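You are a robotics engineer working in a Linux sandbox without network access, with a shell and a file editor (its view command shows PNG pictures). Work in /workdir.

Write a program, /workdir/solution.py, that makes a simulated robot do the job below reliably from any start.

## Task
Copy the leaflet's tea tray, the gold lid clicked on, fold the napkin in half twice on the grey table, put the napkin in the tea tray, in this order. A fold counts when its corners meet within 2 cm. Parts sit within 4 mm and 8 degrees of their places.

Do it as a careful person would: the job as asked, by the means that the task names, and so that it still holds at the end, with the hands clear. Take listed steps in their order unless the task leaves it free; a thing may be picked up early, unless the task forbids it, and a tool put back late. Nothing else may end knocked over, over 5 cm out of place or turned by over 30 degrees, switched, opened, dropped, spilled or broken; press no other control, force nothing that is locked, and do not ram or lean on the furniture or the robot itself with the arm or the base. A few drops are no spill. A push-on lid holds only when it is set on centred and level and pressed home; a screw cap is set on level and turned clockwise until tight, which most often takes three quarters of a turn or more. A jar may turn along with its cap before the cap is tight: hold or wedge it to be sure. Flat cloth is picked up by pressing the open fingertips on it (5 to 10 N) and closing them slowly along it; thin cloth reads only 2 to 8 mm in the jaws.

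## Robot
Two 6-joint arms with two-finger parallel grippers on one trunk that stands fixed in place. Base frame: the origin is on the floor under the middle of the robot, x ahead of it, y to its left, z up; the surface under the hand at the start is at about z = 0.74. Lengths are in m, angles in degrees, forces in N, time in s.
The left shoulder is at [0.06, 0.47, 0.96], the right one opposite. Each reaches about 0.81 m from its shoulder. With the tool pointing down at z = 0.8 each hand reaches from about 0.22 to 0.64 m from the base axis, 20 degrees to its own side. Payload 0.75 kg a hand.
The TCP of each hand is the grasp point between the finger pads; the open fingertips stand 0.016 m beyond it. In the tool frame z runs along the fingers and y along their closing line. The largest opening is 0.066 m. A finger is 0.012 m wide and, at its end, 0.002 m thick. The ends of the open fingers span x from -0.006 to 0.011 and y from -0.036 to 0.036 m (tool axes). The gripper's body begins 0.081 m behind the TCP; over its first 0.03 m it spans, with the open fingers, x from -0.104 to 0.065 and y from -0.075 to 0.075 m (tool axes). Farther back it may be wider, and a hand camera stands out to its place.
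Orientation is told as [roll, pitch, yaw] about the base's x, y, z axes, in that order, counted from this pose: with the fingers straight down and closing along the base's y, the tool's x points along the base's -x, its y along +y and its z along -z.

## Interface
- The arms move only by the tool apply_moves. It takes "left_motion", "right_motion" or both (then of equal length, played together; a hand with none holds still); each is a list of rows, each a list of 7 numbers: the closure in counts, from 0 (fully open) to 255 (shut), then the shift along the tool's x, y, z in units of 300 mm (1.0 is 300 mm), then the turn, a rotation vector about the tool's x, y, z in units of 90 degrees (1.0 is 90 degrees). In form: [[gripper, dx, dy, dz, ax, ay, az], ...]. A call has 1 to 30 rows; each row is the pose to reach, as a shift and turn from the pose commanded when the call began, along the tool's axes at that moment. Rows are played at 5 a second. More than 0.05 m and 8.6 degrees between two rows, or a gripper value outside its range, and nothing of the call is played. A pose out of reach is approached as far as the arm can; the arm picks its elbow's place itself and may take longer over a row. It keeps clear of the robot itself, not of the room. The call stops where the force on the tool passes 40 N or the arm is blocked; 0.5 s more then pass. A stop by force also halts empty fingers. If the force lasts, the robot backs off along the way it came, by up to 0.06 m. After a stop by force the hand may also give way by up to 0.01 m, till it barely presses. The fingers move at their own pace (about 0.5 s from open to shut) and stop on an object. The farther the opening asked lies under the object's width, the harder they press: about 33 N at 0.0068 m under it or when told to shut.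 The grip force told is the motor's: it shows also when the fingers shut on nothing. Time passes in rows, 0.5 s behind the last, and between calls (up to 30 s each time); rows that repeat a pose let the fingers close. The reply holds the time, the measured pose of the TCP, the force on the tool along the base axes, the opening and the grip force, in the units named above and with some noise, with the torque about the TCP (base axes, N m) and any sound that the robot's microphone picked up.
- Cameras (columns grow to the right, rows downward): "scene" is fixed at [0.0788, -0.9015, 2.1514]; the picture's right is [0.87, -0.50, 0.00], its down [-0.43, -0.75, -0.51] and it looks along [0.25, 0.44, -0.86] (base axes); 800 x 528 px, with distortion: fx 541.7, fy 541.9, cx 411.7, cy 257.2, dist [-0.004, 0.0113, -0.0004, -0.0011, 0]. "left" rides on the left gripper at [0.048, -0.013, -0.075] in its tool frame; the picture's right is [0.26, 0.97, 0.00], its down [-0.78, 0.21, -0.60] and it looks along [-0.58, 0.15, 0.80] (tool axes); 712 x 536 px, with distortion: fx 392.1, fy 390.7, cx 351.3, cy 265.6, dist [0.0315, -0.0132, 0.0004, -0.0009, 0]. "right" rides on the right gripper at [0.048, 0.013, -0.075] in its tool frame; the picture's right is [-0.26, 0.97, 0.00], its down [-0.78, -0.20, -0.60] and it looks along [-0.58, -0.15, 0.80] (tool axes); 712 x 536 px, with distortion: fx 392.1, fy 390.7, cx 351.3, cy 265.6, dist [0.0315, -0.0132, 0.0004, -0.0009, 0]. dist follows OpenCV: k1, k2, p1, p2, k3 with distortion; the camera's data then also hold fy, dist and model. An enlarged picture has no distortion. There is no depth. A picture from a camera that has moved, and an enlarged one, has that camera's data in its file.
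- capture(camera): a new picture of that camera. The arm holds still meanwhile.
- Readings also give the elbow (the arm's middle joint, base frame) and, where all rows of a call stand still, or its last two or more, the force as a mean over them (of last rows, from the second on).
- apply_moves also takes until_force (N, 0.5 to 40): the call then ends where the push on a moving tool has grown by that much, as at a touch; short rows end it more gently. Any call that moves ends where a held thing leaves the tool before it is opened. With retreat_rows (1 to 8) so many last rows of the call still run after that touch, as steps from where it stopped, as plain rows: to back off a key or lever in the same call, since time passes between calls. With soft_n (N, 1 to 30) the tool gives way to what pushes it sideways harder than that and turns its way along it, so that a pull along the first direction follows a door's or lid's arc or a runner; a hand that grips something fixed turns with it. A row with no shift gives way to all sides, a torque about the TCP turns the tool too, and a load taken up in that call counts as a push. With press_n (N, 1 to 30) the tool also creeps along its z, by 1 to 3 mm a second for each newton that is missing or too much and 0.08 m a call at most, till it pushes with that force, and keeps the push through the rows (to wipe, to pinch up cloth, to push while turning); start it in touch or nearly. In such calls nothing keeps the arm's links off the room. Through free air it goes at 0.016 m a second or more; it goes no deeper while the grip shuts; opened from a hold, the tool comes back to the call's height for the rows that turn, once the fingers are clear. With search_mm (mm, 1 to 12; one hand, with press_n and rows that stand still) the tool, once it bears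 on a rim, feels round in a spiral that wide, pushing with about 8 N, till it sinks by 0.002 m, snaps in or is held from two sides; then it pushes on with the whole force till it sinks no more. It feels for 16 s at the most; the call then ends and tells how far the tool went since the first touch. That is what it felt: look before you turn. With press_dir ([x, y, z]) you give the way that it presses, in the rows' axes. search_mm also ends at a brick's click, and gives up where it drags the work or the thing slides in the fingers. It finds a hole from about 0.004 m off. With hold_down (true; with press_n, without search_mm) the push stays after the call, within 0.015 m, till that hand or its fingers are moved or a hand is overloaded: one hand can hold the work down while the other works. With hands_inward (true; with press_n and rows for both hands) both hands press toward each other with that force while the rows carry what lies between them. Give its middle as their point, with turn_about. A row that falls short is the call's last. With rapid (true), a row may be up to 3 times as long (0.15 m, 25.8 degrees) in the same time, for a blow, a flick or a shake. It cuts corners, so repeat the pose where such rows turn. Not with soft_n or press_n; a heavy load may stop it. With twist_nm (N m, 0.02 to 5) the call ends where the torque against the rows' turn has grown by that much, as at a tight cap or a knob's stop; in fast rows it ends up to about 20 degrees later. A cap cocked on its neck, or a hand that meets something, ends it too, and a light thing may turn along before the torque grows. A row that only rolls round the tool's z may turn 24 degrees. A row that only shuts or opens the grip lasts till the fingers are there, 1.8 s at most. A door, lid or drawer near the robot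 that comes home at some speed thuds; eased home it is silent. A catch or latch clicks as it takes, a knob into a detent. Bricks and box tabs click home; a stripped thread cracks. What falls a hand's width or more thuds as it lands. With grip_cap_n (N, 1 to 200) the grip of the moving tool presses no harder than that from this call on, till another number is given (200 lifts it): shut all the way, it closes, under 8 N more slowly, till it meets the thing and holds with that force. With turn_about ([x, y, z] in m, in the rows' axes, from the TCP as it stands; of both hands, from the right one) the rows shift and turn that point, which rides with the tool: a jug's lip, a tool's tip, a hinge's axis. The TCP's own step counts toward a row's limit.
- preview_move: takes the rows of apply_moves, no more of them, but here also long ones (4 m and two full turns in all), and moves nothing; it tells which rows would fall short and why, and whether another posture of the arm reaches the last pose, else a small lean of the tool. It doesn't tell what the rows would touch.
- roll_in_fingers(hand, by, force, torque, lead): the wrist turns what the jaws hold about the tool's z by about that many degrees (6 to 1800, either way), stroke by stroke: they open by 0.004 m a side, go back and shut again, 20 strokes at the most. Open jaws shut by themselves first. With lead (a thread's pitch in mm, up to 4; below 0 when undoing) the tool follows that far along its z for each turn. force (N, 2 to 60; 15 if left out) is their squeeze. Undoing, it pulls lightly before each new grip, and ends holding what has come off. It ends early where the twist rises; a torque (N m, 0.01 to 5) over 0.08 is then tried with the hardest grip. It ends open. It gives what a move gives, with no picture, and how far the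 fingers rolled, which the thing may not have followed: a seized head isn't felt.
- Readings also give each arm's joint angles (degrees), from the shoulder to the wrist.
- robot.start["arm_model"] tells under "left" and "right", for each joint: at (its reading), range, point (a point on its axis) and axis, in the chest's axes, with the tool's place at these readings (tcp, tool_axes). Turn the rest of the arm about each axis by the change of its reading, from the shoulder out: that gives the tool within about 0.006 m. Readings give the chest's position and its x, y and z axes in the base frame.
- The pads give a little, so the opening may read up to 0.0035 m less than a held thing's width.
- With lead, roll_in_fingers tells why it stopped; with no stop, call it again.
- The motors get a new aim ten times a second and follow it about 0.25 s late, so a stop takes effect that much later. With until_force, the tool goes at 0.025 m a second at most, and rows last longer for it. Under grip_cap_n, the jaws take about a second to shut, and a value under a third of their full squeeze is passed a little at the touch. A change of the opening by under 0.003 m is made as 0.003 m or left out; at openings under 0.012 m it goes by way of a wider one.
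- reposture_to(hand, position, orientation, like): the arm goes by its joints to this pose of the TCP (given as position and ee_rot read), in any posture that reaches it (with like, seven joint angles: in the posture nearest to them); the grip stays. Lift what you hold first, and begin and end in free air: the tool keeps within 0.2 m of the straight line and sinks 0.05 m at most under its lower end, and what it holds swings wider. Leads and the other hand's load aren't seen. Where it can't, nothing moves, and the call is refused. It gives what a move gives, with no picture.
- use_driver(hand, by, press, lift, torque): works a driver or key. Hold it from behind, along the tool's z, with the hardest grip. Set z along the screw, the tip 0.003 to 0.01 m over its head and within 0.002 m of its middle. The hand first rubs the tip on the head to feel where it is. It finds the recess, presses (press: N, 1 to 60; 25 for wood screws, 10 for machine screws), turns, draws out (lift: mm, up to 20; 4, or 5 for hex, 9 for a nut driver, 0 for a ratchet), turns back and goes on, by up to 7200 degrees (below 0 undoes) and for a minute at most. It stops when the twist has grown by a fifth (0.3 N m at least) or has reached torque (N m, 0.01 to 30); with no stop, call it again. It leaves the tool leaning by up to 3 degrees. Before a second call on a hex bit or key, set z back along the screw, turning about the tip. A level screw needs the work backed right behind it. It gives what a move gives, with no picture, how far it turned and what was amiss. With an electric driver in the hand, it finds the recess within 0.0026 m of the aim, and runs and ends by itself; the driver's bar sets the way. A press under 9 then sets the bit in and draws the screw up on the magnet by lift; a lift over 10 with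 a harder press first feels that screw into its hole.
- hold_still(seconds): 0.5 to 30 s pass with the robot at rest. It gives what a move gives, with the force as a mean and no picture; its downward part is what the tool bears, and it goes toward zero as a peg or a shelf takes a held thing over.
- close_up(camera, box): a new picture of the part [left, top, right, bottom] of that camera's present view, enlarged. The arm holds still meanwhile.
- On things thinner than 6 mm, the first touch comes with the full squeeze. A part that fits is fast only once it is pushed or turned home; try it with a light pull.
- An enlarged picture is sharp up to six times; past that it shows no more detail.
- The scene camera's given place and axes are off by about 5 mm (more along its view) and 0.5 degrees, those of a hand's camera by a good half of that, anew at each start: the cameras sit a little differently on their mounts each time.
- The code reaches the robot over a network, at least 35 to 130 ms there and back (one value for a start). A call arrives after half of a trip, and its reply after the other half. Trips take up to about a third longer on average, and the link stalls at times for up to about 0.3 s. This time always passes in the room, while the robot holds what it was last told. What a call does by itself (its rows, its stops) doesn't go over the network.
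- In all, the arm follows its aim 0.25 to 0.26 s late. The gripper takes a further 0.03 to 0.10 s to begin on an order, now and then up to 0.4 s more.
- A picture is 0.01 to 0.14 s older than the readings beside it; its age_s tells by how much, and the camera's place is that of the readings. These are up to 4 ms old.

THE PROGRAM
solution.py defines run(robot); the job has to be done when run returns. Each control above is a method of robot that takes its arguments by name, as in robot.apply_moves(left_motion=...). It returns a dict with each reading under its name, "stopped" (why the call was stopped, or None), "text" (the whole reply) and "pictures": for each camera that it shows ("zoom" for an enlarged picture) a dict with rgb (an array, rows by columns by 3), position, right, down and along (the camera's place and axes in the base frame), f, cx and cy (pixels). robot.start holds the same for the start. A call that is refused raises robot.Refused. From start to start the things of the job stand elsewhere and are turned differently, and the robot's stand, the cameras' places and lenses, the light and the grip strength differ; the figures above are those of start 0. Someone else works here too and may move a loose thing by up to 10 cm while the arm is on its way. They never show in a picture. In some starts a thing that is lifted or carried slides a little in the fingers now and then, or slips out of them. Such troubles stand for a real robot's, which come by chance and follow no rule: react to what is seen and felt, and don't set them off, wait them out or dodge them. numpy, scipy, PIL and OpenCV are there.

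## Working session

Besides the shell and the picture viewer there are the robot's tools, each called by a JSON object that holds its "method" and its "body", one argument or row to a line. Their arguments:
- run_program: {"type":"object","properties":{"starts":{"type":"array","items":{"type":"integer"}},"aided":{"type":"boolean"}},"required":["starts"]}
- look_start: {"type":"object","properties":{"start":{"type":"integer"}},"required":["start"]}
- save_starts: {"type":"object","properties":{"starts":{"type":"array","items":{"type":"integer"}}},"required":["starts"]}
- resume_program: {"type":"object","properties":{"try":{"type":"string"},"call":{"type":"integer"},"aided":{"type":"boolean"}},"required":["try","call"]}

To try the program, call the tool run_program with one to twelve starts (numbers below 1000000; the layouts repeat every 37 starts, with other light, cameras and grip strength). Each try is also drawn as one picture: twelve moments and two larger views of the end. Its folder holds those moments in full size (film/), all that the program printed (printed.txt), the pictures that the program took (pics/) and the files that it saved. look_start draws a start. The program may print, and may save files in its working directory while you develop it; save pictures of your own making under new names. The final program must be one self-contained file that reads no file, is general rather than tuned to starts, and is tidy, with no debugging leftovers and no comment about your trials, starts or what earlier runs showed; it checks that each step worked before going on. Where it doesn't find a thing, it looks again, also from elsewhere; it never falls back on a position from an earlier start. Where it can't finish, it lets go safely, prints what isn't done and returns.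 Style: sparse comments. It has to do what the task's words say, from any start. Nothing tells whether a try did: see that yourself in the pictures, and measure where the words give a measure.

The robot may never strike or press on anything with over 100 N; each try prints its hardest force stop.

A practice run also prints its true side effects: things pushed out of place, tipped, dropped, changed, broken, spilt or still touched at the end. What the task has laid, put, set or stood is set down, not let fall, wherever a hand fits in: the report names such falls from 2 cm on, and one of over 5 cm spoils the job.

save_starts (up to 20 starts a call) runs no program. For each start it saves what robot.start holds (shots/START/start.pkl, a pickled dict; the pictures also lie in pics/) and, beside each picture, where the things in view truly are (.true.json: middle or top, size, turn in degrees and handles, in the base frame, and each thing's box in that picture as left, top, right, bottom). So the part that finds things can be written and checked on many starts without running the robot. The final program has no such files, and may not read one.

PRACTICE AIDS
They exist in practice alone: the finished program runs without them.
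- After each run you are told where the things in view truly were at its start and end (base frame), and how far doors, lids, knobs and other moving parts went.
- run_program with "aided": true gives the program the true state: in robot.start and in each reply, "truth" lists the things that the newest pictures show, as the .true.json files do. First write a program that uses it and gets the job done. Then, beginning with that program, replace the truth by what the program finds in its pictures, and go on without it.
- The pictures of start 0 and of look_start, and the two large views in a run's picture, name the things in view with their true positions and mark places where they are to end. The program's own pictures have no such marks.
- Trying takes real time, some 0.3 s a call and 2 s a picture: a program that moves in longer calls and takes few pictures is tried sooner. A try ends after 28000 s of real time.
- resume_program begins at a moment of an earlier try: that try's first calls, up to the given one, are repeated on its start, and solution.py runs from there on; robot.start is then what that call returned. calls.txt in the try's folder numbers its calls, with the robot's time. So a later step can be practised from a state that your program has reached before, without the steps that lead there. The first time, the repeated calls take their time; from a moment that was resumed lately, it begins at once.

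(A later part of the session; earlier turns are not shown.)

```bash
cd /workdir; cat dev/t_g2.py
```

```text
V={}
class N5(Napkin):
    def fold_once(self, poses, crease, y):
        half = norm(self.left.tips() - self.right.tips()) / 2 + 0.0015
        self.lift(self.arms, 0.02)
        glide([{arm: arm.tilted(at(arm.tips(), TABLE_Z + 0.187), poses[arm][1], X) for arm in self.arms}], 0.012)

        def pose(ahead, height, tilt=0.0):
            up = {arm: max(V['tilt1'] * arm.outward, 0) * min(height / 0.15, 1) for arm in self.arms}
            return {arm: arm.tilted(np.array([crease - 0.215 + ahead, y + arm.outward * half, self.floor[arm] + height + up[arm]]),
                                    about_y(np.radians(tilt)) @ hand_axes(-90 * arm.outward, 14), -X) for arm in self.arms}

        way = np.array([(0, 0.165), (0.085, 0.151), (0.125, 0.122), (0.17, 0.072), (0.215, 0.014)])
        glide([pose(0, 0.185), pose(*way[0])], 0.012)
        run = np.r_[0, np.cumsum(norm(np.diff(way, axis=0)))]
        marks = np.r_[np.linspace(0, run[-1] - 0.012, 1 + int(np.ceil((run[-1] - 0.012) / 0.04)))[1:], run[-1] - 0.003, run[-1]]
        stops = [pose(np.interp(s, run, way[:, 0]), np.interp(s, run, way[:, 1]), 8 * max(2 * s / run[-1] - 1, 0)) for s in marks]
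        send({arm: arm.aims_for([arm.drawn_in(tips - axes @ PINCH, axes) for tips, axes in (stop[arm] for stop in stops)]) for arm in self.arms}, rapid=True)
        send({arm: [arm.aim] for arm in self.arms}, [0.018])
        glide([pose(0.239, 0.018, 8), pose(0.243, 0.04)], 0.008)
        for arm in self.arms:
            arm.open_to(FULL_OPENING)
            arm.resync()

    def together(self, tips, axes, wish=0):
        for angle in sorted(range(-60, 61), key=lambda a: abs(a - wish)):
            poses = {arm: (tips[arm], turn(np.radians([angle, 0, 0])) @ axes[arm]) for arm in self.arms}
            if all(arm.reaches(p - a @ PINCH, a, 0.004) for arm, (p, a) in poses.items()):
                self.tilt = angle
                return poses
        raise Trouble('no tilt')

    def strip(self, mid):
        o = self.look_at(self.right, mid + box_corners((-.086, -.172), (.086, -.02)), 30, Outline(self.bench.tray)); self.bench.park(self.right)
        self.look_at(self.left, mid + box_corners((-.086, -.02), (.086, .172)), 0, o)
        c = o.corners(); along = unit(c[2] + c[3] - c[0] - c[1]); across = turned(along, -90)
        rel = o.rim - c.mean(0); a, b = rel @ across, rel @ along
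        def middle(side):
            edge = np.median(a[(abs(b) < 0.03) & (a * side > 0)])
            ends = b[abs(a - edge + side * 0.028) < 0.008]
            LOG('  length', side, round(np.ptp(ends) * 1000))
            return c.mean(0) + edge * across + (ends.max() + ends.min()) / 2 * along
        near, far = middle(-1), middle(1)
        LOG('  bulge', round(((c[0] + c[3]) / 2 - near) @ across * 1000, 1), 'crease', round(((c[1] + c[2]) / 2 - far) @ across * 1000, 1), 'width', round((far - near) @ across * 1000), 'skew', round((far - near) @ along * 1000, 1))
        return c, near, far, along, across

    def insets(self, arm):
        view = arm.look()
        place, axes = view.tool
        corners = [place + axes @ [0.0086, side * (view.opening / 2 + 0.001), 0.015] for side in (-1, 1)]
        return [edge_beyond(view, corner[:2], unit(axes[:2, 0]), corner[2], 0.007) for corner in corners]

    def fold_again(self, c, near, far, along, across):
        L, R = self.left, self.right
        hd = heading_of(across); lean = {R: 40, L: 6}
        yaw = 4
        poses = {L: (far - 0.016 * across, hand_axes(hd, 6)), R: (near + (V['in'] + 0.0022) * across, hand_axes(hd + yaw, 40))}
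        self.approach(poses, 0.053, 0.025)
        d = edge_beyond(R.look(), near, -across, self.floor[R], 0.02); LOG('  edge seen', d and round(d * 1000, 1))
        poses[R] = poses[R][0] - (d or 0) * across, poses[R][1]
        forces = {R: 7, L: 9}
        self.touch_down(poses, forces)
        for again in range(3):
            ins = self.insets(R); LOG('  inset', ' '.join(str(e and round(float(e) * 1000, 1)) for e in ins), 'yaw', round(yaw, 1))
            misses = V['in'] - np.array([-0.002 if e is None else e for e in ins])
            if again == 2 or abs(misses).max() < 0.0016:
                break
            yaw = np.clip(yaw + 0.8 * np.degrees((misses[0] - misses[1]) / 0.053), -4, 9)
            poses[R] = poses[R][0] + 0.85 * misses.mean() * across, hand_axes(hd + yaw, 40)
            self.lift([R], 0.012)
            self.touch_down({R: poses[R]}, forces)
        self.work_jaws(forces, 0)
        R.look(); GAPS('2 pinched'); LOG('  open', [arm.read('opening') for arm in self.arms], [((a.tips()[:2] - poses[a][0]) * 1000).round(1).tolist() for a in self.arms])
        half = norm(L.tips() - R.tips()) / 2 + V['t2']; mid = np.array([R.tips()[0] + half, (L.tips() + R.tips())[1] / 2])
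        self.lift(self.arms, 0.02)
        axes = {arm: hand_axes(0, lean[arm]) for arm in self.arms}
        def pose(y, height, wish=0):
            return self.together({arm: np.array([mid[0] + arm.outward * half, y, self.floor[arm] + height]) for arm in self.arms}, axes, wish)
        first = [pose(mid[1], 0.05)]
        axes[L] = hand_axes(0, V['ll'])
        glide(first + [pose(mid[1] + 0.01, 0.12), pose(mid[1] + 0.02, 0.19)], 0.012)
        R.look(); GAPS('2 hang0'); LOG('  open', [arm.read('opening') for arm in self.arms], self.tilt)
        end = V['end']
        way = np.array([(0, 0.166), (0.075, 0.152), (0.115, 0.125), (0.16, 0.075), (0.215, V['h'])])
        glide([pose(end + 0.215, 0.186), pose(end + 0.215, 0.166)], 0.012); t0 = self.tilt
        run = np.r_[0, np.cumsum(norm(np.diff(way, axis=0)))]
        marks = np.r_[np.linspace(0, run[-1] - 0.012, 1 + int(np.ceil((run[-1] - 0.012) / 0.045)))[1:], run[-1] - 0.003, run[-1]]
        stops = [pose(end + 0.215 - np.interp(s, run, way[:, 0]), np.interp(s, run, way[:, 1]), 20) for s in marks]
        send({arm: arm.aims_for([arm.drawn_in(tips - ax @ PINCH, ax) for tips, ax in (stop[arm] for stop in stops)]) for arm in self.arms}, rapid=True)
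        R.look(); GAPS('2 laid'); LOG('  tilts', t0, self.tilt)
        if V['ext']:
            end -= V['ext']
            glide([pose(end + V['ext'] / 2, V['h'], 20), pose(end, V['h'], 20)], 0.012)
            R.look(); GAPS('2 dragged'); LOG('  tilts', self.tilt)
        send({arm: [arm.aim] for arm in self.arms}, [0.018])
        glide([pose(end - 0.02, 0.024), pose(end - 0.024, 0.045)], 0.008)
        for arm in self.arms:
            arm.open_to(FULL_OPENING)
            arm.resync()
        glide([{arm: (arm.tips() + [0.03 * arm.outward, 0.05 * arm.outward, 0.05], arm.pose()[1]) for arm in self.arms}], 0.025)
        for arm in self.arms:
            self.bench.park(arm)
        return np.array([mid[0], end + 0.065])

    @staticmethod
    def work_jaws(forces, opening, still=(0, 0), pace=0.0052, extra=0.002):
        for _ in range(5):
            start = max(arm.read("opening") for arm in forces)
            end = max(opening, 0.014)
            widths = np.r_[np.linspace(start, end, 2 + int(abs(start - end) / pace)) if abs(start - end) > 0.004 else [], opening]
            shifts = (start - np.r_[widths[1:], opening]) / 2 + extra * np.sign(start - opening)
            poses = {arm: forward(arm.side, arm.aim) for arm in forces}
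            plans = {arm: [inverse(arm.side, place + shift * at(still, 0), axes) for shift in shifts] for arm, (place, axes) in poses.items()}
            if not send(plans, widths)["stopped"]:
                break
            for arm in forces:
                arm.open_to(min(other.read("opening") for other in forces))
            press(forces)
        for arm in forces:
            arm.open_to(opening)

    def put_in_tray(self, outline):
        arm, tray, corners, depth = self.right, self.bench.tray, outline.corners(), V['depth']
        along = unit(corners[1] - corners[0])
        inward, crease = turned(along, 90), corners[:2].mean(0) + V['off'] * along
        band = (outline.rim[abs((outline.rim - crease) @ along) < 0.02] - crease) @ inward
        point = crease + (np.median(band[band < 0.08]) + depth / 2 - 0.008) * inward
        poses = {arm: (point, turn(at(along, 0) * np.radians(2)) @ hand_axes(heading_of(along), 20))}
        self.approach(poses, min(depth + 0.016, 0.066))
        self.touch_down({arm: poses[arm]}, {arm: 5})
        arm.look(); inner = arm.tips()[:2] + inward * arm.read('opening') / 2
        self.work_jaws({arm: 5}, 0, inward, extra=V['extra'])
        LOG('PINCH 3', arm.read('opening'), 'inner moved', ((arm.tips()[:2] + inward * arm.read('opening') / 2 - inner) * 1000).round(1)); arm.look(); GAPS('3 pinched')
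        self.lift([arm], 0.02)
        basin = tray.place + tray.axes @ at(BASIN.mean(0), 0)

        def pose(y, height, roll):
            return {arm: arm.tilted(basin + tray.axes @ [V['off'], y, height], turn(np.radians([roll, 0, 0])) @ hand_axes(0, 8), Y)}

        end = depth - 0.105; r0, r1 = V['rolls']
        self.lift([arm], 0.038, -0.01 * inward)
        arm.look(); GAPS('3 lifted')
        glide([pose(min(TRAY_HALF[1] + 0.03, arm.tips()[1] - basin[1] - 0.05), 0.04, r0)], 0.01)
        arm.look(); GAPS('3 drawn')
        glide([pose(TRAY_HALF[1] - 0.06, 0.045, r0), pose(end + 0.04, 0.038, r0), pose(end, 0.02, r1)], 0.01)
        arm.look(); GAPS('3 laid')
        arm.set_opening(0.018)
        glide([pose(end - depth, 0.03, r1), pose(end - depth - 0.01, 0.08, r1)], 0.008)
        arm.open_to(FULL_OPENING)
        arm.move((arm.pose()[0] + [0, -.05, .1], arm.pose()[1]))
        ZOOM(basin, .14); GAPS('END'); LOG('SPREAD END', SPREAD())

def main(robot):
    global GAPS,NAP,ZOOM,SPREAD
    def GAPS(tag): gaps(robot,tag)
    def NAP(): nap(robot,'  ')
    def ZOOM(p,h): zoom_at(robot,p,h)
    def SPREAD(): return spread(robot)
    k=variant(robot)
    row=[(3.5,3,42,2,0,(15,30)),(4.5,3,30,2,0,(15,30)),(5.5,3,42,2,-20,(15,30)),(3.5,4,30,6,0,(0,10)),(4.5,4,42,6,0,(0,10)),(5.5,4,42,2,0,(0,10)),(3.5,3,50,2,0,(0,10)),(4.5,3,30,2,-20,(0,10)),(5.5,3,30,2,0,(0,10)),(3.5,4,42,2,-20,(0,10)),(4.5,4,42,2,0,(-10,0)),(4.5,3,42,2,15,(0,10))][k]
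    V.update(zip(('in','t2','depth','extra','off'),np.array(row[:5])/1000)); V.update(rolls=row[5],tilt1=0,ll=18,end=.01,ext=0,h=.016); LOG('VARIANT',row)
    b=prepare(robot); N=N5(b); R,L=b.right,b.left
    c=N.survey([(.45,.1),(.45,-.1)]).corners() if own(robot) is None else own(robot)[[1,2,3,0],:2]
    N.fold_once(N.pinch_midline(c),.445,.05); N.withdraw(); mid=np.array([.385,.05])
    if hasattr(robot,'nap') and isinstance(robot.nap,np.ndarray): rect(mid,.086,.1715)
    st=N.strip(mid); GAPS('FOLD 1')
    mid=N.fold_again(*st)
    if hasattr(robot,'nap') and isinstance(robot.nap,np.ndarray): rect(mid,.086,.086)
    o=N.look_at(R,mid+box_corners((-.1,-.1),(.1,.1)),60,Outline(b.tray)); GAPS('FOLD 2'); LOG('SPREAD',spread(robot))
    N.put_in_tray(o)
```

```bash
cd /workdir; cat src/e_cloth.py; cat dev/util.py
```

```text
CLOTH_Z, CELL, INSET = TABLE_Z + 0.002, 0.002, 0.022
CLOTH_AREA = (0.12, -0.68), (0.82, 0.42)
X, Y = np.eye(2)


def turned(vector, degrees):
    return about_z(np.radians(degrees))[:2, :2] @ vector


def heading_of(vector):
    return np.degrees(np.arctan2(vector[1], vector[0]))


def orange(view, colours):
    """Above 0 on the napkin."""
    tones = np.log((colours + 5) / (view.arm.grey + 5))
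    return np.minimum(tones[..., 0] - tones[..., 2] - 0.5, tones[..., 0] - tones[..., 1] - 0.1)


def edge_beyond(view, point, out, z, span=0.008):
    """How far beyond the point the cloth ends, or None if that does not show."""
    steps = np.arange(-0.02, 0.02, 0.0004)
    points = point + np.linspace(-span, span, 9)[:, None, None] * turned(out, 90) + steps[:, None] * out
    pixels = view.project(np.dstack([points, np.full(points.shape[:2], z)]))
    cloth, shown = orange(view, view.sample(pixels)) > 0, view.shows(pixels)
    ends = cloth[:, :-1] & ~cloth[:, 1:] & shown[:, :-1] & shown[:, 1:]
    found = [steps[np.flatnonzero(line)[-1]] + 0.0002 for line in ends if line.any()]
    return np.median(found) if len(found) > 2 else None


class Outline:
    """The napkin's outline on the table, gathered from pictures."""

    def __init__(self, tray):
        self.tray, self.votes = tray, 0
        self.rim, self.unseen = np.zeros((0, 2)), np.zeros((0, 2))

    def add(self, view, z=CLOTH_Z):
        points, colours, shown = view.from_above(z, *CLOTH_AREA, CELL)
        cloth, rays = orange(view, colours) > 0, unit(view.eye - points)
        for lift in (0, TRAY_HEIGHT):
            cloth &= np.any(abs((points + rays * lift / rays[..., 2:] - self.tray.place) @ self.tray.axes[:, :2]) > TRAY_HALF + 0.004, 2)
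        shown &= rays[..., 2] > 0.5
        self.votes = self.votes + np.where(cloth, 1, -1) * shown * (rays[..., 2] / norm(view.eye - points)) ** 3
        blobs = cv2.morphologyEx((self.votes > 0).astype(np.uint8), cv2.MORPH_OPEN, np.ones((3, 3)))
        contours = cv2.findContours(blobs, cv2.RETR_EXTERNAL, cv2.CHAIN_APPROX_NONE)[0]
        contours = [c for c in contours if points[c[:, 0, 1], c[:, 0, 0], 0].min() < 0.62]
        if contours:
            columns, rows = max(contours, key=cv2.contourArea)[:, 0].T
            self.rim = points[rows, columns, :2]
            self.unseen = self.rim[cv2.dilate((self.votes == 0).astype(np.uint8), np.ones((5, 5)))[rows, columns] > 0]

    def corners(self):
        """Near right, far right, far left and near left."""
        angle = np.radians((cv2.minAreaRect(self.rim.astype(np.float32))[2] + 45) % 90 - 45)
        diagonals = box_corners((-1, -1), (1, 1)) @ about_z(angle)[:2, :2].T
        return self.rim[np.argmax(self.rim @ diagonals.T, 0)]

    def corner_near(self, corner, middle):
        near = self.rim[norm(self.rim - corner) < 0.04]
        found = near[np.argmax(near @ (corner - middle))] if len(near) else None
        return None if found is None or np.any(norm(self.unseen - found) < 0.008) else found


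class Napkin:
    """Folds the napkin and lays it in the tray."""

    def __init__(self, bench):
        self.bench, self.arms, self.left, self.right = bench, bench.arms, bench.left, bench.right
        self.floor = {arm: CLOTH_Z for arm in self.arms}

    def look_at(self, arm, points, heading, outline):
        """Adds a picture that shows the points, from as near and as steep as can be."""
        points, best = np.c_[points, [CLOTH_Z] * len(points)], None
        middle = points.mean(0)
        for distance in (0.16, 0.2, 0.25, 0.3, 0.36, 0.42):
            for swivel in range(-120, 121, 15):
                pose = self.bench.view_pose(arm, middle, distance, swivel)
                if pose and self.bench.free(pose):
                    rays = compose(pose, arm.camera)[0] - points
                    cost = 200 * max(0.025 - arm.margins(pose, points).min(), 0) + 5 * (norm(rays) ** 2 / rays[:, 2]).max()
                    cost += abs(arm.bearing(middle) + swivel - heading) / 150
                    if best is None or cost < best[0]:
                        best = cost, pose
        if best:
            arm.open_to(FULL_OPENING)
            self.bench.travel(arm, best[1])
            arm.resync()
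            outline.add(arm.look())
        return outline

    def survey(self, points, outline=None):
        """Looks at the given points, then wherever the outline is still unseen."""
        outline, points = outline or Outline(self.bench.tray), list(points)
        for _ in range(9):
            if not points:
                if len(outline.rim) and len(outline.unseen) < 6:
                    return outline
                near = (norm(outline.unseen[:, None] - outline.unseen) < 0.08).sum(1)
                points = [outline.unseen[np.argmax(near)]] if len(near) else [np.random.uniform((0.3, -0.2), (0.6, 0.2))]
            point = at(points.pop(0), CLOTH_Z)
            arm, other = self.arms[::1 if point[1] > 0 else -1]
            self.bench.park(other)
            arm.open_to(FULL_OPENING)
            poses = (self.bench.view_pose(arm, point, distance, swivel) for distance in (0.36, 0.25) for swivel in (0, 30, -30))
            self.bench.travel(arm, next((pose for pose in poses if pose), self.bench.rest_pose(arm)))
            outline.add(arm.look())
        raise Trouble("the napkin's outline was not found")

    def above(self, poses, height):
        return {arm: (at(point, self.floor[arm] + height), axes) for arm, (point, axes) in poses.items()}

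    def approach(self, poses, opening, height=0.035):
        for arm, (tips, axes) in self.above(poses, height).items():
            arm.open_to(opening)
            self.bench.travel(arm, (tips - axes @ PINCH, axes))
            arm.resync()

    def touch_down(self, poses, forces):
        glide([self.above(poses, 0.009)], 0.01)
        for arm, (tips, axes) in self.above(poses, 0.006).items():
            arm.settle(tips - axes @ PINCH, axes, 0.001, 2)
        glide([self.above(poses, 0.001)], 0.003)
        press({arm: forces[arm] for arm in poses})

    def lift(self, arms, height, shift=(0, 0)):
        glide([self.above({arm: (arm.tips()[:2] + shift, arm.pose()[1]) for arm in arms}, height)], 0.007)
        for arm in arms:
            arm.resync()

    @staticmethod
    def work_jaws(forces, opening, still=(0, 0), pace=0.0052):
        """Slowly moves the pressed fingertips to an opening. The finger that lies toward `still` stays where it is."""
        for _ in range(5):
            start = max(arm.read("opening") for arm in forces)
            end = max(opening, 0.014)
            widths = np.r_[np.linspace(start, end, 2 + int(abs(start - end) / pace)) if abs(start - end) > 0.004 else [], opening]
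            shifts = (start - np.r_[widths[1:], opening]) / 2 + 0.002 * np.sign(start - opening)
            poses = {arm: forward(arm.side, arm.aim) for arm in forces}
            plans = {arm: [inverse(arm.side, place + shift * at(still, 0), axes) for shift in shifts] for arm, (place, axes) in poses.items()}
            if not send(plans, widths)["stopped"]:
                break
            for arm in forces:
                arm.open_to(min(other.read("opening") for other in forces))
            press(forces)
        for arm in forces:
            arm.open_to(opening)

    def side_axes(self, arm, point, along, lean):
        """Axes for closing along a direction with the hand leaning in from its own side, by as much more as the reach needs."""
        for more in range(0, 24, 2):
            axes = hand_axes(heading_of(along) - 90 * arm.outward, lean + more)
            if arm.reaches(at(point, CLOTH_Z) - axes @ PINCH, axes, 0.007):
                break
        return axes

    def side_corners(self, arm, corners, along):
        """The two corners on the hand's side, as that hand sees them from close by."""
        expected, heading = corners[2:] if arm is self.left else corners[:2], heading_of(along) - 90 * arm.outward
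        outline, found = self.look_at(arm, expected, heading, Outline(self.bench.tray)), []
        for corner in expected:
            seen = outline.corner_near(corner, corners.mean(0))
            if seen is None:
                seen = self.look_at(arm, [corner], heading, Outline(self.bench.tray)).corner_near(corner, corners.mean(0))
            if seen is None or norm(seen - corner) > 0.025:
                raise Trouble("the napkin is not where it was")
            found.append(seen)
        LOG('  corners', arm.side, ((found - expected) * 1000).round().tolist())
        return np.array(found)

    def pinch_midline(self, corners):
        along, poses = unit(corners[1] + corners[2] - corners[0] - corners[3]), {}
        for arm in self.arms:
            self.bench.park(arm)
        for arm in self.arms:
            point = self.side_corners(arm, corners, along).mean(0) - 0.015 * arm.outward * turned(along, 90)
            poses[arm] = point, self.side_axes(arm, point, along, 14)
        self.approach(poses, 0.053, 0.03)
        forces = dict.fromkeys(self.arms, 7)
        self.touch_down(poses, forces)
        self.work_jaws(forces, 0)
        for arm, (_, axes) in poses.items():
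            self.floor[arm] = arm.tips()[2] - 0.001 - 0.005 * abs(axes[2, 0])
        LOG('PINCH 1', [(arm.read('opening'), round(self.floor[arm], 4)) for arm in self.arms])
        return poses

    def fold_once(self, poses, crease, y):
        """Lifts the napkin by its midline till both halves hang, and lays them down away from the robot."""
        half = norm(self.left.tips() - self.right.tips()) / 2
        self.lift(self.arms, 0.02)
        glide([{arm: arm.tilted(at(arm.tips(), TABLE_Z + 0.187), poses[arm][1], X) for arm in self.arms}], 0.012)

        def pose(ahead, height, tilt=0.0):
            return {arm: arm.tilted(np.array([crease - 0.215 + ahead, y + arm.outward * half, self.floor[arm] + height]),
                                    about_y(np.radians(tilt)) @ hand_axes(-90 * arm.outward, 14), -X) for arm in self.arms}

        way = np.array([(0, 0.165), (0.085, 0.151), (0.125, 0.122), (0.17, 0.072), (0.215, 0.014)])
        glide([pose(0, 0.185), pose(*way[0])], 0.012)
        run = np.r_[0, np.cumsum(norm(np.diff(way, axis=0)))]
        marks = np.r_[np.linspace(0, run[-1] - 0.012, 1 + int(np.ceil((run[-1] - 0.012) / 0.04)))[1:], run[-1] - 0.003, run[-1]]
        stops = [pose(np.interp(s, run, way[:, 0]), np.interp(s, run, way[:, 1]), 8 * max(2 * s / run[-1] - 1, 0)) for s in marks]
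        send({arm: arm.aims_for([arm.drawn_in(tips - axes @ PINCH, axes) for tips, axes in (stop[arm] for stop in stops)]) for arm in self.arms}, rapid=True)
        send({arm: [arm.aim] for arm in self.arms}, [0.018])
        glide([pose(0.239, 0.018, 8), pose(0.243, 0.04)], 0.008)
        for arm in self.arms:
            arm.open_to(FULL_OPENING)
            arm.resync()

    def spin(self, middle, across, goal, angle, radius, thickness):
        """Turns the cloth on the table with a fingertip of each hand, the left one toward `across` from its middle."""
        def pose(share, height):
            poses = {}
            for arm in self.arms:
                point = middle + share * (goal - middle) + arm.outward * (radius + 0.004 * min(4 * share, 1)) * turned(across, share * angle)
                heading = 0.35 * (heading_of(across) + share * angle - 90) - 70 * arm.outward
                poses[arm] = arm.tilted(at(point, self.floor[arm] + thickness + height), hand_axes(heading, 24), turned(X, arm.bearing(point)))
            return poses

        self.approach(pose(0, 0), 0)
        glide([pose(0, 0.008)], 0.012)
        glide([pose(0, -0.005)], 0.004)
        glide([pose(share, -0.005) for share in np.arange(1, 17) / 16], 0.016)
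        self.withdraw()

    def withdraw(self):
        self.lift(self.arms, 0.04)
        for arm in self.arms:
            arm.open_to(FULL_OPENING)
        glide([{arm: (arm.tips() + [0, 0.05 * arm.outward, 0.05], arm.pose()[1]) for arm in self.arms}], 0.025)
        for arm in self.arms:
            self.bench.park(arm)

    def see_strip(self, middle):
        outline = self.look_at(self.right, middle + box_corners((0, -0.09), (0.18, 0.09)), 60, Outline(self.bench.tray))
        self.look_at(self.right, middle + box_corners((-0.18, -0.09), (-0.02, 0)), 90, outline)
        self.bench.park(self.right)
        self.look_at(self.left, middle + box_corners((-0.18, 0), (-0.02, 0.09)), -90, outline)
        return self.survey([], outline)

    def pinch_end(self, corners, along):
        """Pinches both layers at the strip's near corners: one fingertip rubs the very edge toward the other."""
        across, opening = turned(along, 90), V['op']
        edges = {self.left: corners[3] - INSET * across, self.right: corners[0] + 0.016 * across}
        insets, forces = {self.left: V['e'], self.right: 0.003}, {self.left: V['F'], self.right: 9}
        for attempt in range(3):
            poses = {arm: (edge + (insets[arm] + opening / 2) * along, self.side_axes(arm, edge, along, 26)) for arm, edge in edges.items()}
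            self.approach(poses, opening, 0.022)
            for arm, (point, axes) in poses.items():
                view = arm.look()
                shift = -(edge_beyond(view, edges[arm], -along, self.floor[arm]) or 0.0) * along
                if arm is self.left:
                    shift += (edge_beyond(view, point + INSET * across, across, self.floor[arm]) or 0.0) * across
                LOG('  edge', arm.side, (shift * 1000).round(1))
                edges[arm], poses[arm] = edges[arm] + shift, (point + shift, axes)
            for again in (True, True, False):
                self.touch_down(poses, forces)
                for arm, (point, axes) in list(poses.items()):
                    inset = edge_beyond(arm.look(), arm.tips()[:2] - along * arm.read("opening") / 2, -along, self.floor[arm], 0.016)
                    LOG('  pressed', arm.side, 'seen', inset and round(inset * 1000, 1), 'roll %.1f' % np.degrees(arm.pose()[1][2, 1] * np.sign(arm.pose()[1][:2, 1] @ along)))
                    poses[arm] = point + 0.6 * (insets[arm] - (inset or 0)) * along, axes
                    if not again or inset is None or abs(inset - insets[arm]) < (0.0018 if arm is self.left else 0.0025):
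                        del poses[arm]
                if not poses:
                    break
                self.lift(list(poses), 0.012)
            GAPS('2 pressed')  #D
            self.work_jaws(forces, 0, along, 0.004)
            view = self.left.look()
            behind = self.left.tips()[:2] - np.linspace(0.018, 0.03, 5)[:, None, None] * along + np.linspace(-0.006, 0.004, 5)[:, None] * across
            pixels = view.project(np.dstack([behind, np.full((5, 5), self.floor[self.left])]))
            left_behind = np.mean((orange(view, view.sample(pixels)) > 0) & view.shows(pixels))
            LOG('PINCH 2', [arm.read('opening') for arm in self.arms], 'behind', left_behind, view.shows(pixels).mean()); REL(self.left)
< truncated lines 275-287 >
...rgmax(ahead @ turned(along, 45 * arm.outward))]

    def fold_again(self, corners):
        """Raises the strip's near end, which draws the far end nearer, and carries it over to the far end."""
        along = unit(corners[1] + corners[2] - corners[0] - corners[3])
        self.pinch_end(corners, along)
        self.lift(self.arms, 0.016, 0.004 * along)
        starts = {arm: arm.tips()[:2] for arm in self.arms}
        width = norm(starts[self.left] - starts[self.right])

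        def pose(points, ahead, height, tilt=0.0):
            axes = {arm: turn(at(turned(along, 90), 0) * np.radians(tilt)) @ hand_axes(heading_of(along) - 90 * arm.outward, 26) for arm in self.arms}
            return {arm: arm.tilted(at(points[arm] + ahead * along, self.floor[arm] + height), axes[arm], along) for arm in self.arms}

        glide([pose(starts, 0, 0.06), pose(starts, -0.01, 0.155)], 0.01)
        glide([pose(starts, 0.09, 0.125)], 0.012)
        far = {arm: self.far_corner(arm, along) for arm in self.arms}
        GAPS('2 mid'); REL(self.left); LOG('  far', [(far[a] * 1000).round().tolist() for a in self.arms], FAR())  #D
        across = unit(far[self.left] - far[self.right] + 2 * width * turned(along, 90))
        along = turned(across, -90)
        goal = far[self.left] - INSET * across - 0.038 * along
        goals = {self.left: goal, self.right: goal - width * across}
        glide([pose(goals, -0.04, 0.07, V['tilt'] / 2), pose(goals, -0.008, 0.03, V['tilt']), pose(goals, 0, 0.015, V['tilt'])], 0.012)
        self.left.look(); GAPS('2 laid'); LOG('  tips', [((a.tips()[:2] - goals[a]) * 1000).round().tolist() for a in self.arms], [a.read('wrist_force') for a in self.arms]); REL(self.left)  #D
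        send({arm: [arm.aim] for arm in self.arms}, [V['rel']])
        self.left.look()  #D
        glide([pose(goals, V['sweep'], 0.015, V['tilt']), pose(goals, V['sweep'], 0.05, V['tilt'] / 2)], 0.006)
        self.left.look(); GAPS('2 free')  #D
        for arm in self.arms:
            arm.open_to(0)
            arm.resync()
        starts = {self.left: goals[self.left] - 0.004 * across, self.right: goals[self.right] + 0.008 * across}
        glide([pose(starts, -0.026, 0.05), pose(starts, -0.026, 0.005)], 0.01)
        forces = dict.fromkeys(self.arms, 3)
        press(forces)
        self.work_jaws(forces, FULL_OPENING, -along)
        self.lift(self.arms, 0.04)
        self.left.look(); GAPS('2 spread')  #D
        self.withdraw()
        return far[self.left] - 0.086 * along - 0.082 * across, along

    def put_in_tray(self, outline):
        """Draws the folded napkin by its last crease over the rim into the basin."""
        arm, tray, corners, depth = self.right, self.bench.tray, outline.corners(), 0.04
        along = unit(corners[1] - corners[0])
        inward, crease = turned(along, 90), corners[:2].mean(0)
        band = (outline.rim[abs((outline.rim - crease) @ along) < 0.02] - crease) @ inward
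        point = crease + (np.median(band[band < 0.08]) + depth / 2 - 0.008) * inward
        poses = {arm: (point, turn(at(along, 0) * np.radians(2)) @ hand_axes(heading_of(along), 20))}
        self.approach(poses, depth + 0.016)
        self.touch_down({arm: poses[arm]}, {arm: 5})
        arm.look(); GAPS('3 pressed')  #D
        self.work_jaws({arm: 5}, 0, inward)
        LOG('PINCH 3', arm.read('opening')); arm.look(); GAPS('3 pinched')  #D
        self.lift([arm], 0.02)
        self.lift([arm], 0.038, -0.01 * inward)
        basin = tray.place + tray.axes @ at(BASIN.mean(0), 0)

        def pose(y, height, roll):
            return {arm: (basin + tray.axes @ [0, y, height], turn(np.radians([roll, 0, 0])) @ hand_axes(0, 8))}

        end = depth - 0.105
        glide([pose(min(TRAY_HALF[1] + 0.03, arm.tips()[1] - basin[1] - 0.05), 0.04, 15), pose(TRAY_HALF[1] - 0.06, 0.045, 15)], 0.01)
        arm.look(); GAPS('3 rim')  #D
        glide([pose(end + 0.04, 0.038, 15), pose(end, 0.02, 30)], 0.01)
        arm.look(); GAPS('3 laid')  #D
        arm.set_opening(0.018)
        glide([pose(end - depth, 0.035, 30), pose(end - depth - 0.01, 0.08, 20)], 0.008)
        arm.open_to(FULL_OPENING)

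def truth(robot,name): return [t for t in robot.truth if t['name']==name]
def zoom_at(robot,P,half):
    p=robot.start['pictures']['scene']; q=np.array([p['right'],p['down'],p['along']])@(np.array(P)-p['position'])
    c=q[:2]/q[2]*p['f']+[p['cx'],p['cy']]; h=max(half/q[2]*p['f'],44)
    c=np.clip(c,[1.5*h,h],[800-1.5*h,528-h])
    return robot.close_up(camera='scene',box=[int(c[0]-1.5*h),int(c[1]-h),int(c[0]+1.5*h),int(c[1]+h)])
def say(A,tag): LOG(tag,A.side,'tips',np.round((A.pose()[0]+A.pose()[1]@PINCH)*1000).tolist(),'open',A.read('opening'),'F',A.read('wrist_force'),'roll %.1f'%np.degrees(A.pose()[1][2,1]))
def nap(robot,tag):
    t=truth(robot,'napkin')
    if t: LOG(tag,(np.array(t[0]['own_corners'])*1000).astype(int).tolist(),t[0].get('lies_open'),t[0].get('top_z'),{k:v for k,v in t[0].items() if k not in('name','centre','corners','own_corners','lies_open','top_z','box')})
def prepare(robot):
    b=Bench(robot); robot.bench=b; b.begin()
    b.park(b.right)
    for pt,sw in (((.38,-.12),-10),):
        b.travel(b.left,b.view_pose(b.left,at(pt,.74),.33,sw)); v=b.left.look(); f=v.fit_tray(b.tray.place,b.tray.axes,[.012,.012,.006,.02,.02,.03])
        if f.share>.48 and f.count>80: b.tray.seen(v,f); b.calibrate()
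        LOG('left sees tray',round(f.share,2),f.count)
    return b
LAYOUTS={0: [0.337, 0.706, 0.357, -0.218], 1: [0.383, 0.282, 0.285, -0.044], 2: [0.38, 0.452, 0.287, -0.018], 3: [0.279, 0.757, 0.284, -0.046], 4: [0.343, 0.239, 0.342, -0.083], 5: [0.309, 0.173, 0.34, -0.089], 6: [0.373, 0.188, 0.339, -0.097], 7: [0.354, 0.223, 0.284, -0.049], 8: [0.399, 0.237, 0.283, -0.051], 9: [0.244, 0.777, 0.283, -0.054], 10: [0.37, 0.194, 0.347, -0.059], 11: [0.317, 0.157, 0.268, -0.109], 12: [0.338, 0.34, 0.348, -0.044], 13: [0.395, 0.221, 0.348, -0.051], 14: [0.339, 0.701, 0.418, -0.235], 15: [0.345, 0.694, 0.267, -0.111], 16: [0.341, 0.7, 0.318, -0.153], 17: [0.318, 0.726, 0.333, -0.118], 18: [0.359, 0.214, 0.285, -0.041], 19: [0.46, 0.352, 0.339, -0.098], 20: [0.416, 0.328, 0.287, -0.024], 21: [0.352, 0.274, 0.346, -0.061], 22: [0.334, 0.252, 0.337, -0.104], 23: [0.359, 0.213, 0.344, -0.078], 24: [0.406, 0.316, 0.349, -0.041], 25: [0.398, 0.306, 0.35, -0.033], 26: [0.377, 0.179, 0.333, -0.116], 27: [0.365, 0.204, 0.33, -0.127], 28: [0.372, 0.191, 0.267, -0.111], 29: [0.357, 0.217, 0.344, -0.072], 30: [0.334, 0.253, 0.339, -0.095], 31: [0.381, 0.17, 0.324, -0.141], 32: [0.392, 0.359, 0.347, -0.054], 33: [0.343, 0.694, 0.392, -0.244], 34: [0.359, 0.288, 0.287, -0.028], 35: [0.286, 0.752, 0.279, -0.074], 36: [0.364, 0.205, 0.274, -0.091]}
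def which(robot): return min(LAYOUTS,key=lambda i:norm(np.array(robot.start['left_position'][:2]+robot.start['right_position'][:2])-LAYOUTS[i]))
def tips(arm): p,a=arm.pose(); return p+a@PINCH
def go(arms,stops,step=.02):
    now={a:(tips(a),a.pose()[1]) for a in arms}; poses={a:[] for a in arms}
    for k,stop in enumerate(stops):
        rot={a:turn_vector(stop[a][1]@now[a][1].T) for a in arms}
        n=int(max(max(norm(stop[a][0]-now[a][0])/step,np.degrees(norm(rot[a]))/4) for a in arms))+1
        sh=np.arange(1,n+1)/n
        if k==len(stops)-1: sh=np.r_[sh[:-1],1-.4/n,1-.1/n,1]
        for a in arms:
            for s in sh:
                ax=turn(s*rot[a])@now[a][1]; p=now[a][0]+s*(stop[a][0]-now[a][0])-ax@PINCH
                if not a.reaches(p,ax): LOG('   out of reach',a.side,(p*1000).round(),round(a.span(p,ax),3),np.degrees(inverse(a.side,p,ax)).round())
                poses[a].append(a.drawn_in(p,ax))
        now=stop
    return play({a:a.aims_for(poses[a]) for a in arms})
def corners_from(N,arm,cs,mid):
    o=Outline(N.bench); o.add(arm.look()); out=[]
    for c in cs:
        near=o.rim[norm(o.rim-c)<.05]; f=None
        if len(near):
            f=near[np.argmax(near@(c-mid))]
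            if norm(f-c)>.04 or np.any(norm(o.unseen-f)<.008): f=None
        LOG('  corner',None if f is None else ((f-c)*1000).round()); out.append(c if f is None else f)
    return np.array(out)
def gaps(robot,tag):
    t=truth(robot,'napkin')
    if t and 'own_corners' in t[0]:
        k=np.array(t[0]['own_corners'])*1000; LOG(tag,'GAPS',[(k[j]-k[i]).round().astype(int).tolist() for i,j in((0,3),(1,2),(0,1),(3,2))],'open',t[0].get('lies_open'),'top',t[0].get('top_z'))
def pinch(robot,P,AX,op,force,shift=None):
    arms=list(P)
    for a in arms: a.open_to(op)
    go(arms,[{a:(at(P[a],CLOTH_Z+.03),AX[a]) for a in arms},{a:(at(P[a],CLOTH_Z+.009),AX[a]) for a in arms}],.015)
    for a in arms: a.settle(at(P[a],CLOTH_Z+.008)-AX[a]@PINCH,AX[a],.002,2); say(a,'over')
    rows={}
    for a in arms:
        rows[a.side+'_motion']=[[float(a.grip+(255-a.grip)*t),*(AX[a].T@(np.zeros(3) if shift is None else shift)*t/.3).tolist(),0,0,0] for t in np.r_[[0]*8,np.linspace(0,1,14),1,1,1]]; a.grip=255.
    arms[0].note(robot.apply_moves(**rows,press_n=force,press_dir=unit(sum(AX[a].T@-UP for a in arms)).round(3).tolist()))
    for a in arms: a.guess_aim(); say(a,'pinched')
    go(arms,[{a:(at(P[a]+(0 if shift is None else shift[:2]),CLOTH_Z+.025),AX[a]) for a in arms}],.008)
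    for a in arms: a.resync(); say(a,'lifted')
def release(arms):
    for w in (.012,.025,.04,.055):
        for a in arms: a.open_to(w)
        play({a:[a.aim] for a in arms})
SCENES={12:(-0.3769,1.0848),49:(0.3934,-0.9767),86:(-0.6427,0.8131),123:(0.0127,-1.225),160:(-0.4568,0.7088),197:(0.0865,-1.0333),234:(0.0844,-0.0973),271:(0.0328,0.0136)}
def which12(robot):
    if 'scene' not in robot.start['pictures']: return 49
    return min(SCENES,key=lambda i:norm(np.array(robot.start['pictures']['scene']['position'][:2])-SCENES[i]))
def own(robot):
    t=truth(robot,'napkin'); return np.array(t[0]['own_corners']) if t and 'own_corners' in t[0] else None
def tilted(a,T,ax,d):
    """axes tilted about the hand line as little as reach needs"""
    n=np.cross(UP,at(d,0))
    for t in sorted(range(-60,61,3),key=abs):
        r=turn(n*np.radians(t))@ax
        if a.reaches(T-r@PINCH,r,.004):
            if t: LOG("   tilted",a.side,t)
            return T,r
    return T,ax

LEN=.343
def squeeze(robot,arms,A,D,w0,w1,force,still=7,rows=14,rollto=0.,sh=.5):
    """press and change the opening from w0 to w1; the finger on the +D side stays"""
    pd=unit(sum(A[a].T@-UP for a in arms)).round(3).tolist(); n=np.cross(UP,D); t0=0
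    for _ in range(4):
        ts=np.r_[[t0]*still,np.linspace(t0,1,max(int(rows*(1-t0)),2)),1,1]
        ang=lambda t:np.radians(rollto)*min(2*t,1)
        R={a.side+'_motion':[[float(255*(1-(w0+(w1-w0)*t)/.066)),*(A[a].T@D*(w0-w1)*sh*(t-t0)/.3).tolist(),*(A[a].T@-n*(ang(t)-ang(t0))/(np.pi/2)).tolist()] for t in ts] for a in arms}
        r=arms[0].note(robot.apply_moves(**R,press_n=force,press_dir=pd))
        if 'out of reach' in r['text']: LOG('   SHORT',[l for l in r['text'].split('\n') if 'out of reach' in l])
        if not r['stopped']: break
        t0=ts[min(int(r['stopped'].split('row ')[1].split()[0]),len(ts))-1]; still=2
    for a in arms: a.open_to(w1); a.guess_aim()
def pinch4(robot,E,AX,d,e,op,force,roll=0.,rollto=0.,sh=.5):
    arms=list(E); D=at(d,0); n=np.cross(UP,D)
    A={a:turn(-n*np.radians(roll))@AX[a] for a in arms}
    P={a:E[a]+d*(e+op/2) for a in arms}
    for a in arms: a.open_to(op)
    go(arms,[{a:(at(P[a],CLOTH_Z+.025),A[a]) for a in arms},{a:(at(P[a],CLOTH_Z+.011),A[a]) for a in arms}],.015)
    for a in arms: a.settle(at(P[a],CLOTH_Z+.010)-A[a]@PINCH,A[a],.0015,2)
    squeeze(robot,arms,A,D,op,0,force,rollto=rollto,sh=sh)
    info={a:'d %d z %d roll %.1f'%(1000*(tips(a)[:2]-E[a])@d,1000*tips(a)[2],np.degrees(np.arcsin(a.pose()[1][2,1]*np.sign(a.pose()[1][:,1]@D)))) for a in arms}
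    T={a:tips(a)[:2] for a in arms}
    go(arms,[{a:(at(T[a],CLOTH_Z+.02),AX[a]) for a in arms}],.008)
    for a in arms: a.resync()
    go(arms,[{a:(at(T[a]+.015*d,CLOTH_Z+.06),AX[a]) for a in arms}],.012)
    for a in arms:
        a.look(); k=own(robot); t=tips(a)
        rel=[] if k is None else [[int(1000*(c-t)@D),int(1000*(c-t)@n),int(1000*(c-t)[2])] for c in k if norm((c-t)[:2])<.11]
        LOG('PINCH',a.side,'e %.0f roll %.1f+%.0f op %.0f F %.0f |'%(e*1000,roll,rollto,op*1000,force),info[a],'| open',a.read('opening'),rel)
    return T
def unpinch(robot,T,AX,d,op,force,mode='press',tilt=15):
    arms=list(T); D=at(d,0); n=np.cross(UP,D); lean=lambda a,t:turn(n*np.radians(t))@AX[a]
    go(arms,[{a:(at(T[a]-.006*d,CLOTH_Z+.032),lean(a,tilt)) for a in arms}],.01)
    if mode=='press':
        go(arms,[{a:(at(T[a]-.002*d,CLOTH_Z+.018),lean(a,tilt)) for a in arms},{a:(at(T[a],CLOTH_Z+.008),AX[a]) for a in arms}],.008)
        for a in arms: a.look()
        nap(robot,'  down')
        squeeze(robot,arms,AX,D,0,op,force,still=5,rows=10)
    else:
        for a in arms: a.look()
        for a in arms: a.open_to(.066)
        play({a:[a.aim] for a in arms})
    for a in arms: a.look(); say(a,'  unpinched')
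    nap(robot,'  unpinched')
    go(arms,[{a:(at(tips(a),CLOTH_Z+.04),AX[a]) for a in arms}],.012)
    for a in arms: a.open_to(.066); a.resync()
def zlay(robot,N,arms,off,AX,O,d,g,tag,side=.02):
    D=at(d,0); n=np.cross(UP,D)[:2]; hang=LEN-g; base={a:O+off[a]*n for a in arms}
    def pose(s,z): return {a:tilted(a,at(base[a]+s*d,.74+z),AX[a],d) for a in arms}
    go(arms,[pose(-.015,hang+.025)],.015)
    arms[0].look(); nap(robot,tag+' hang')
    go(arms,[pose(.02,hang+.003),pose(.06,hang-.025),pose(.125,hang-.095)],.012)
    low={}
    for a in arms:
        s=np.sign(off[a]); want=base[a]+s*side*n
        o=Outline(N.bench); o.add(arms[a is arms[0]].look()); near=o.rim[norm(o.rim-want)<.06]
        f=near[np.argmax(near@(s*n-d))] if len(near) else want
        un=bool(len(o.unseen) and np.any(norm(o.unseen-f)<.006))
        LOG('  low corner',a.side,(f*1000).round(),'off',((f-want)*1000).round(),'unseen',un); low[a]=want if un else f
    nap(robot,tag+' look')
    go(arms,[pose(LEN/2+.035,hang-LEN/2-.012)],.012)
    w=unit(low[arms[1]]-low[arms[0]])*np.sign(off[arms[1]]); m=(low[arms[0]]+low[arms[1]])/2
    base={a:m+off[a]*w for a in arms}; H=LEN/2-g; d=np.array([w[1],-w[0]])
    go(arms,[pose(g+H*.7,H*.8),pose(g+H*.3,H*.55)],.012)
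    return {a:base[a]+g*d for a in arms},d
SC12={12: (-0.3769, 1.0848), 49: (0.3934, -0.9767), 86: (-0.6427, 0.8131), 123: (0.0127, -1.225), 160: (-0.4568, 0.7088), 197: (0.0865, -1.0333), 234: (0.0844, -0.0973), 271: (0.0328, 0.0136), 308: (0.1175, -0.895), 345: (0.2874, -0.9891), 382: (0.1424, -0.6385), 419: (-0.1519, -0.9445)}
def variant(robot):
    if 'KK' in globals(): return KK
    p=robot.start['pictures'].get('scene',{'position':[0,0]})['position'][:2]; v=list(SC12.values())
    return min(range(len(v)),key=lambda i:norm(np.subtract(p,v[i])))
def spread(robot):
    k=own(robot); return None if k is None else int(1000*norm(k[:,None]-k).max())
```

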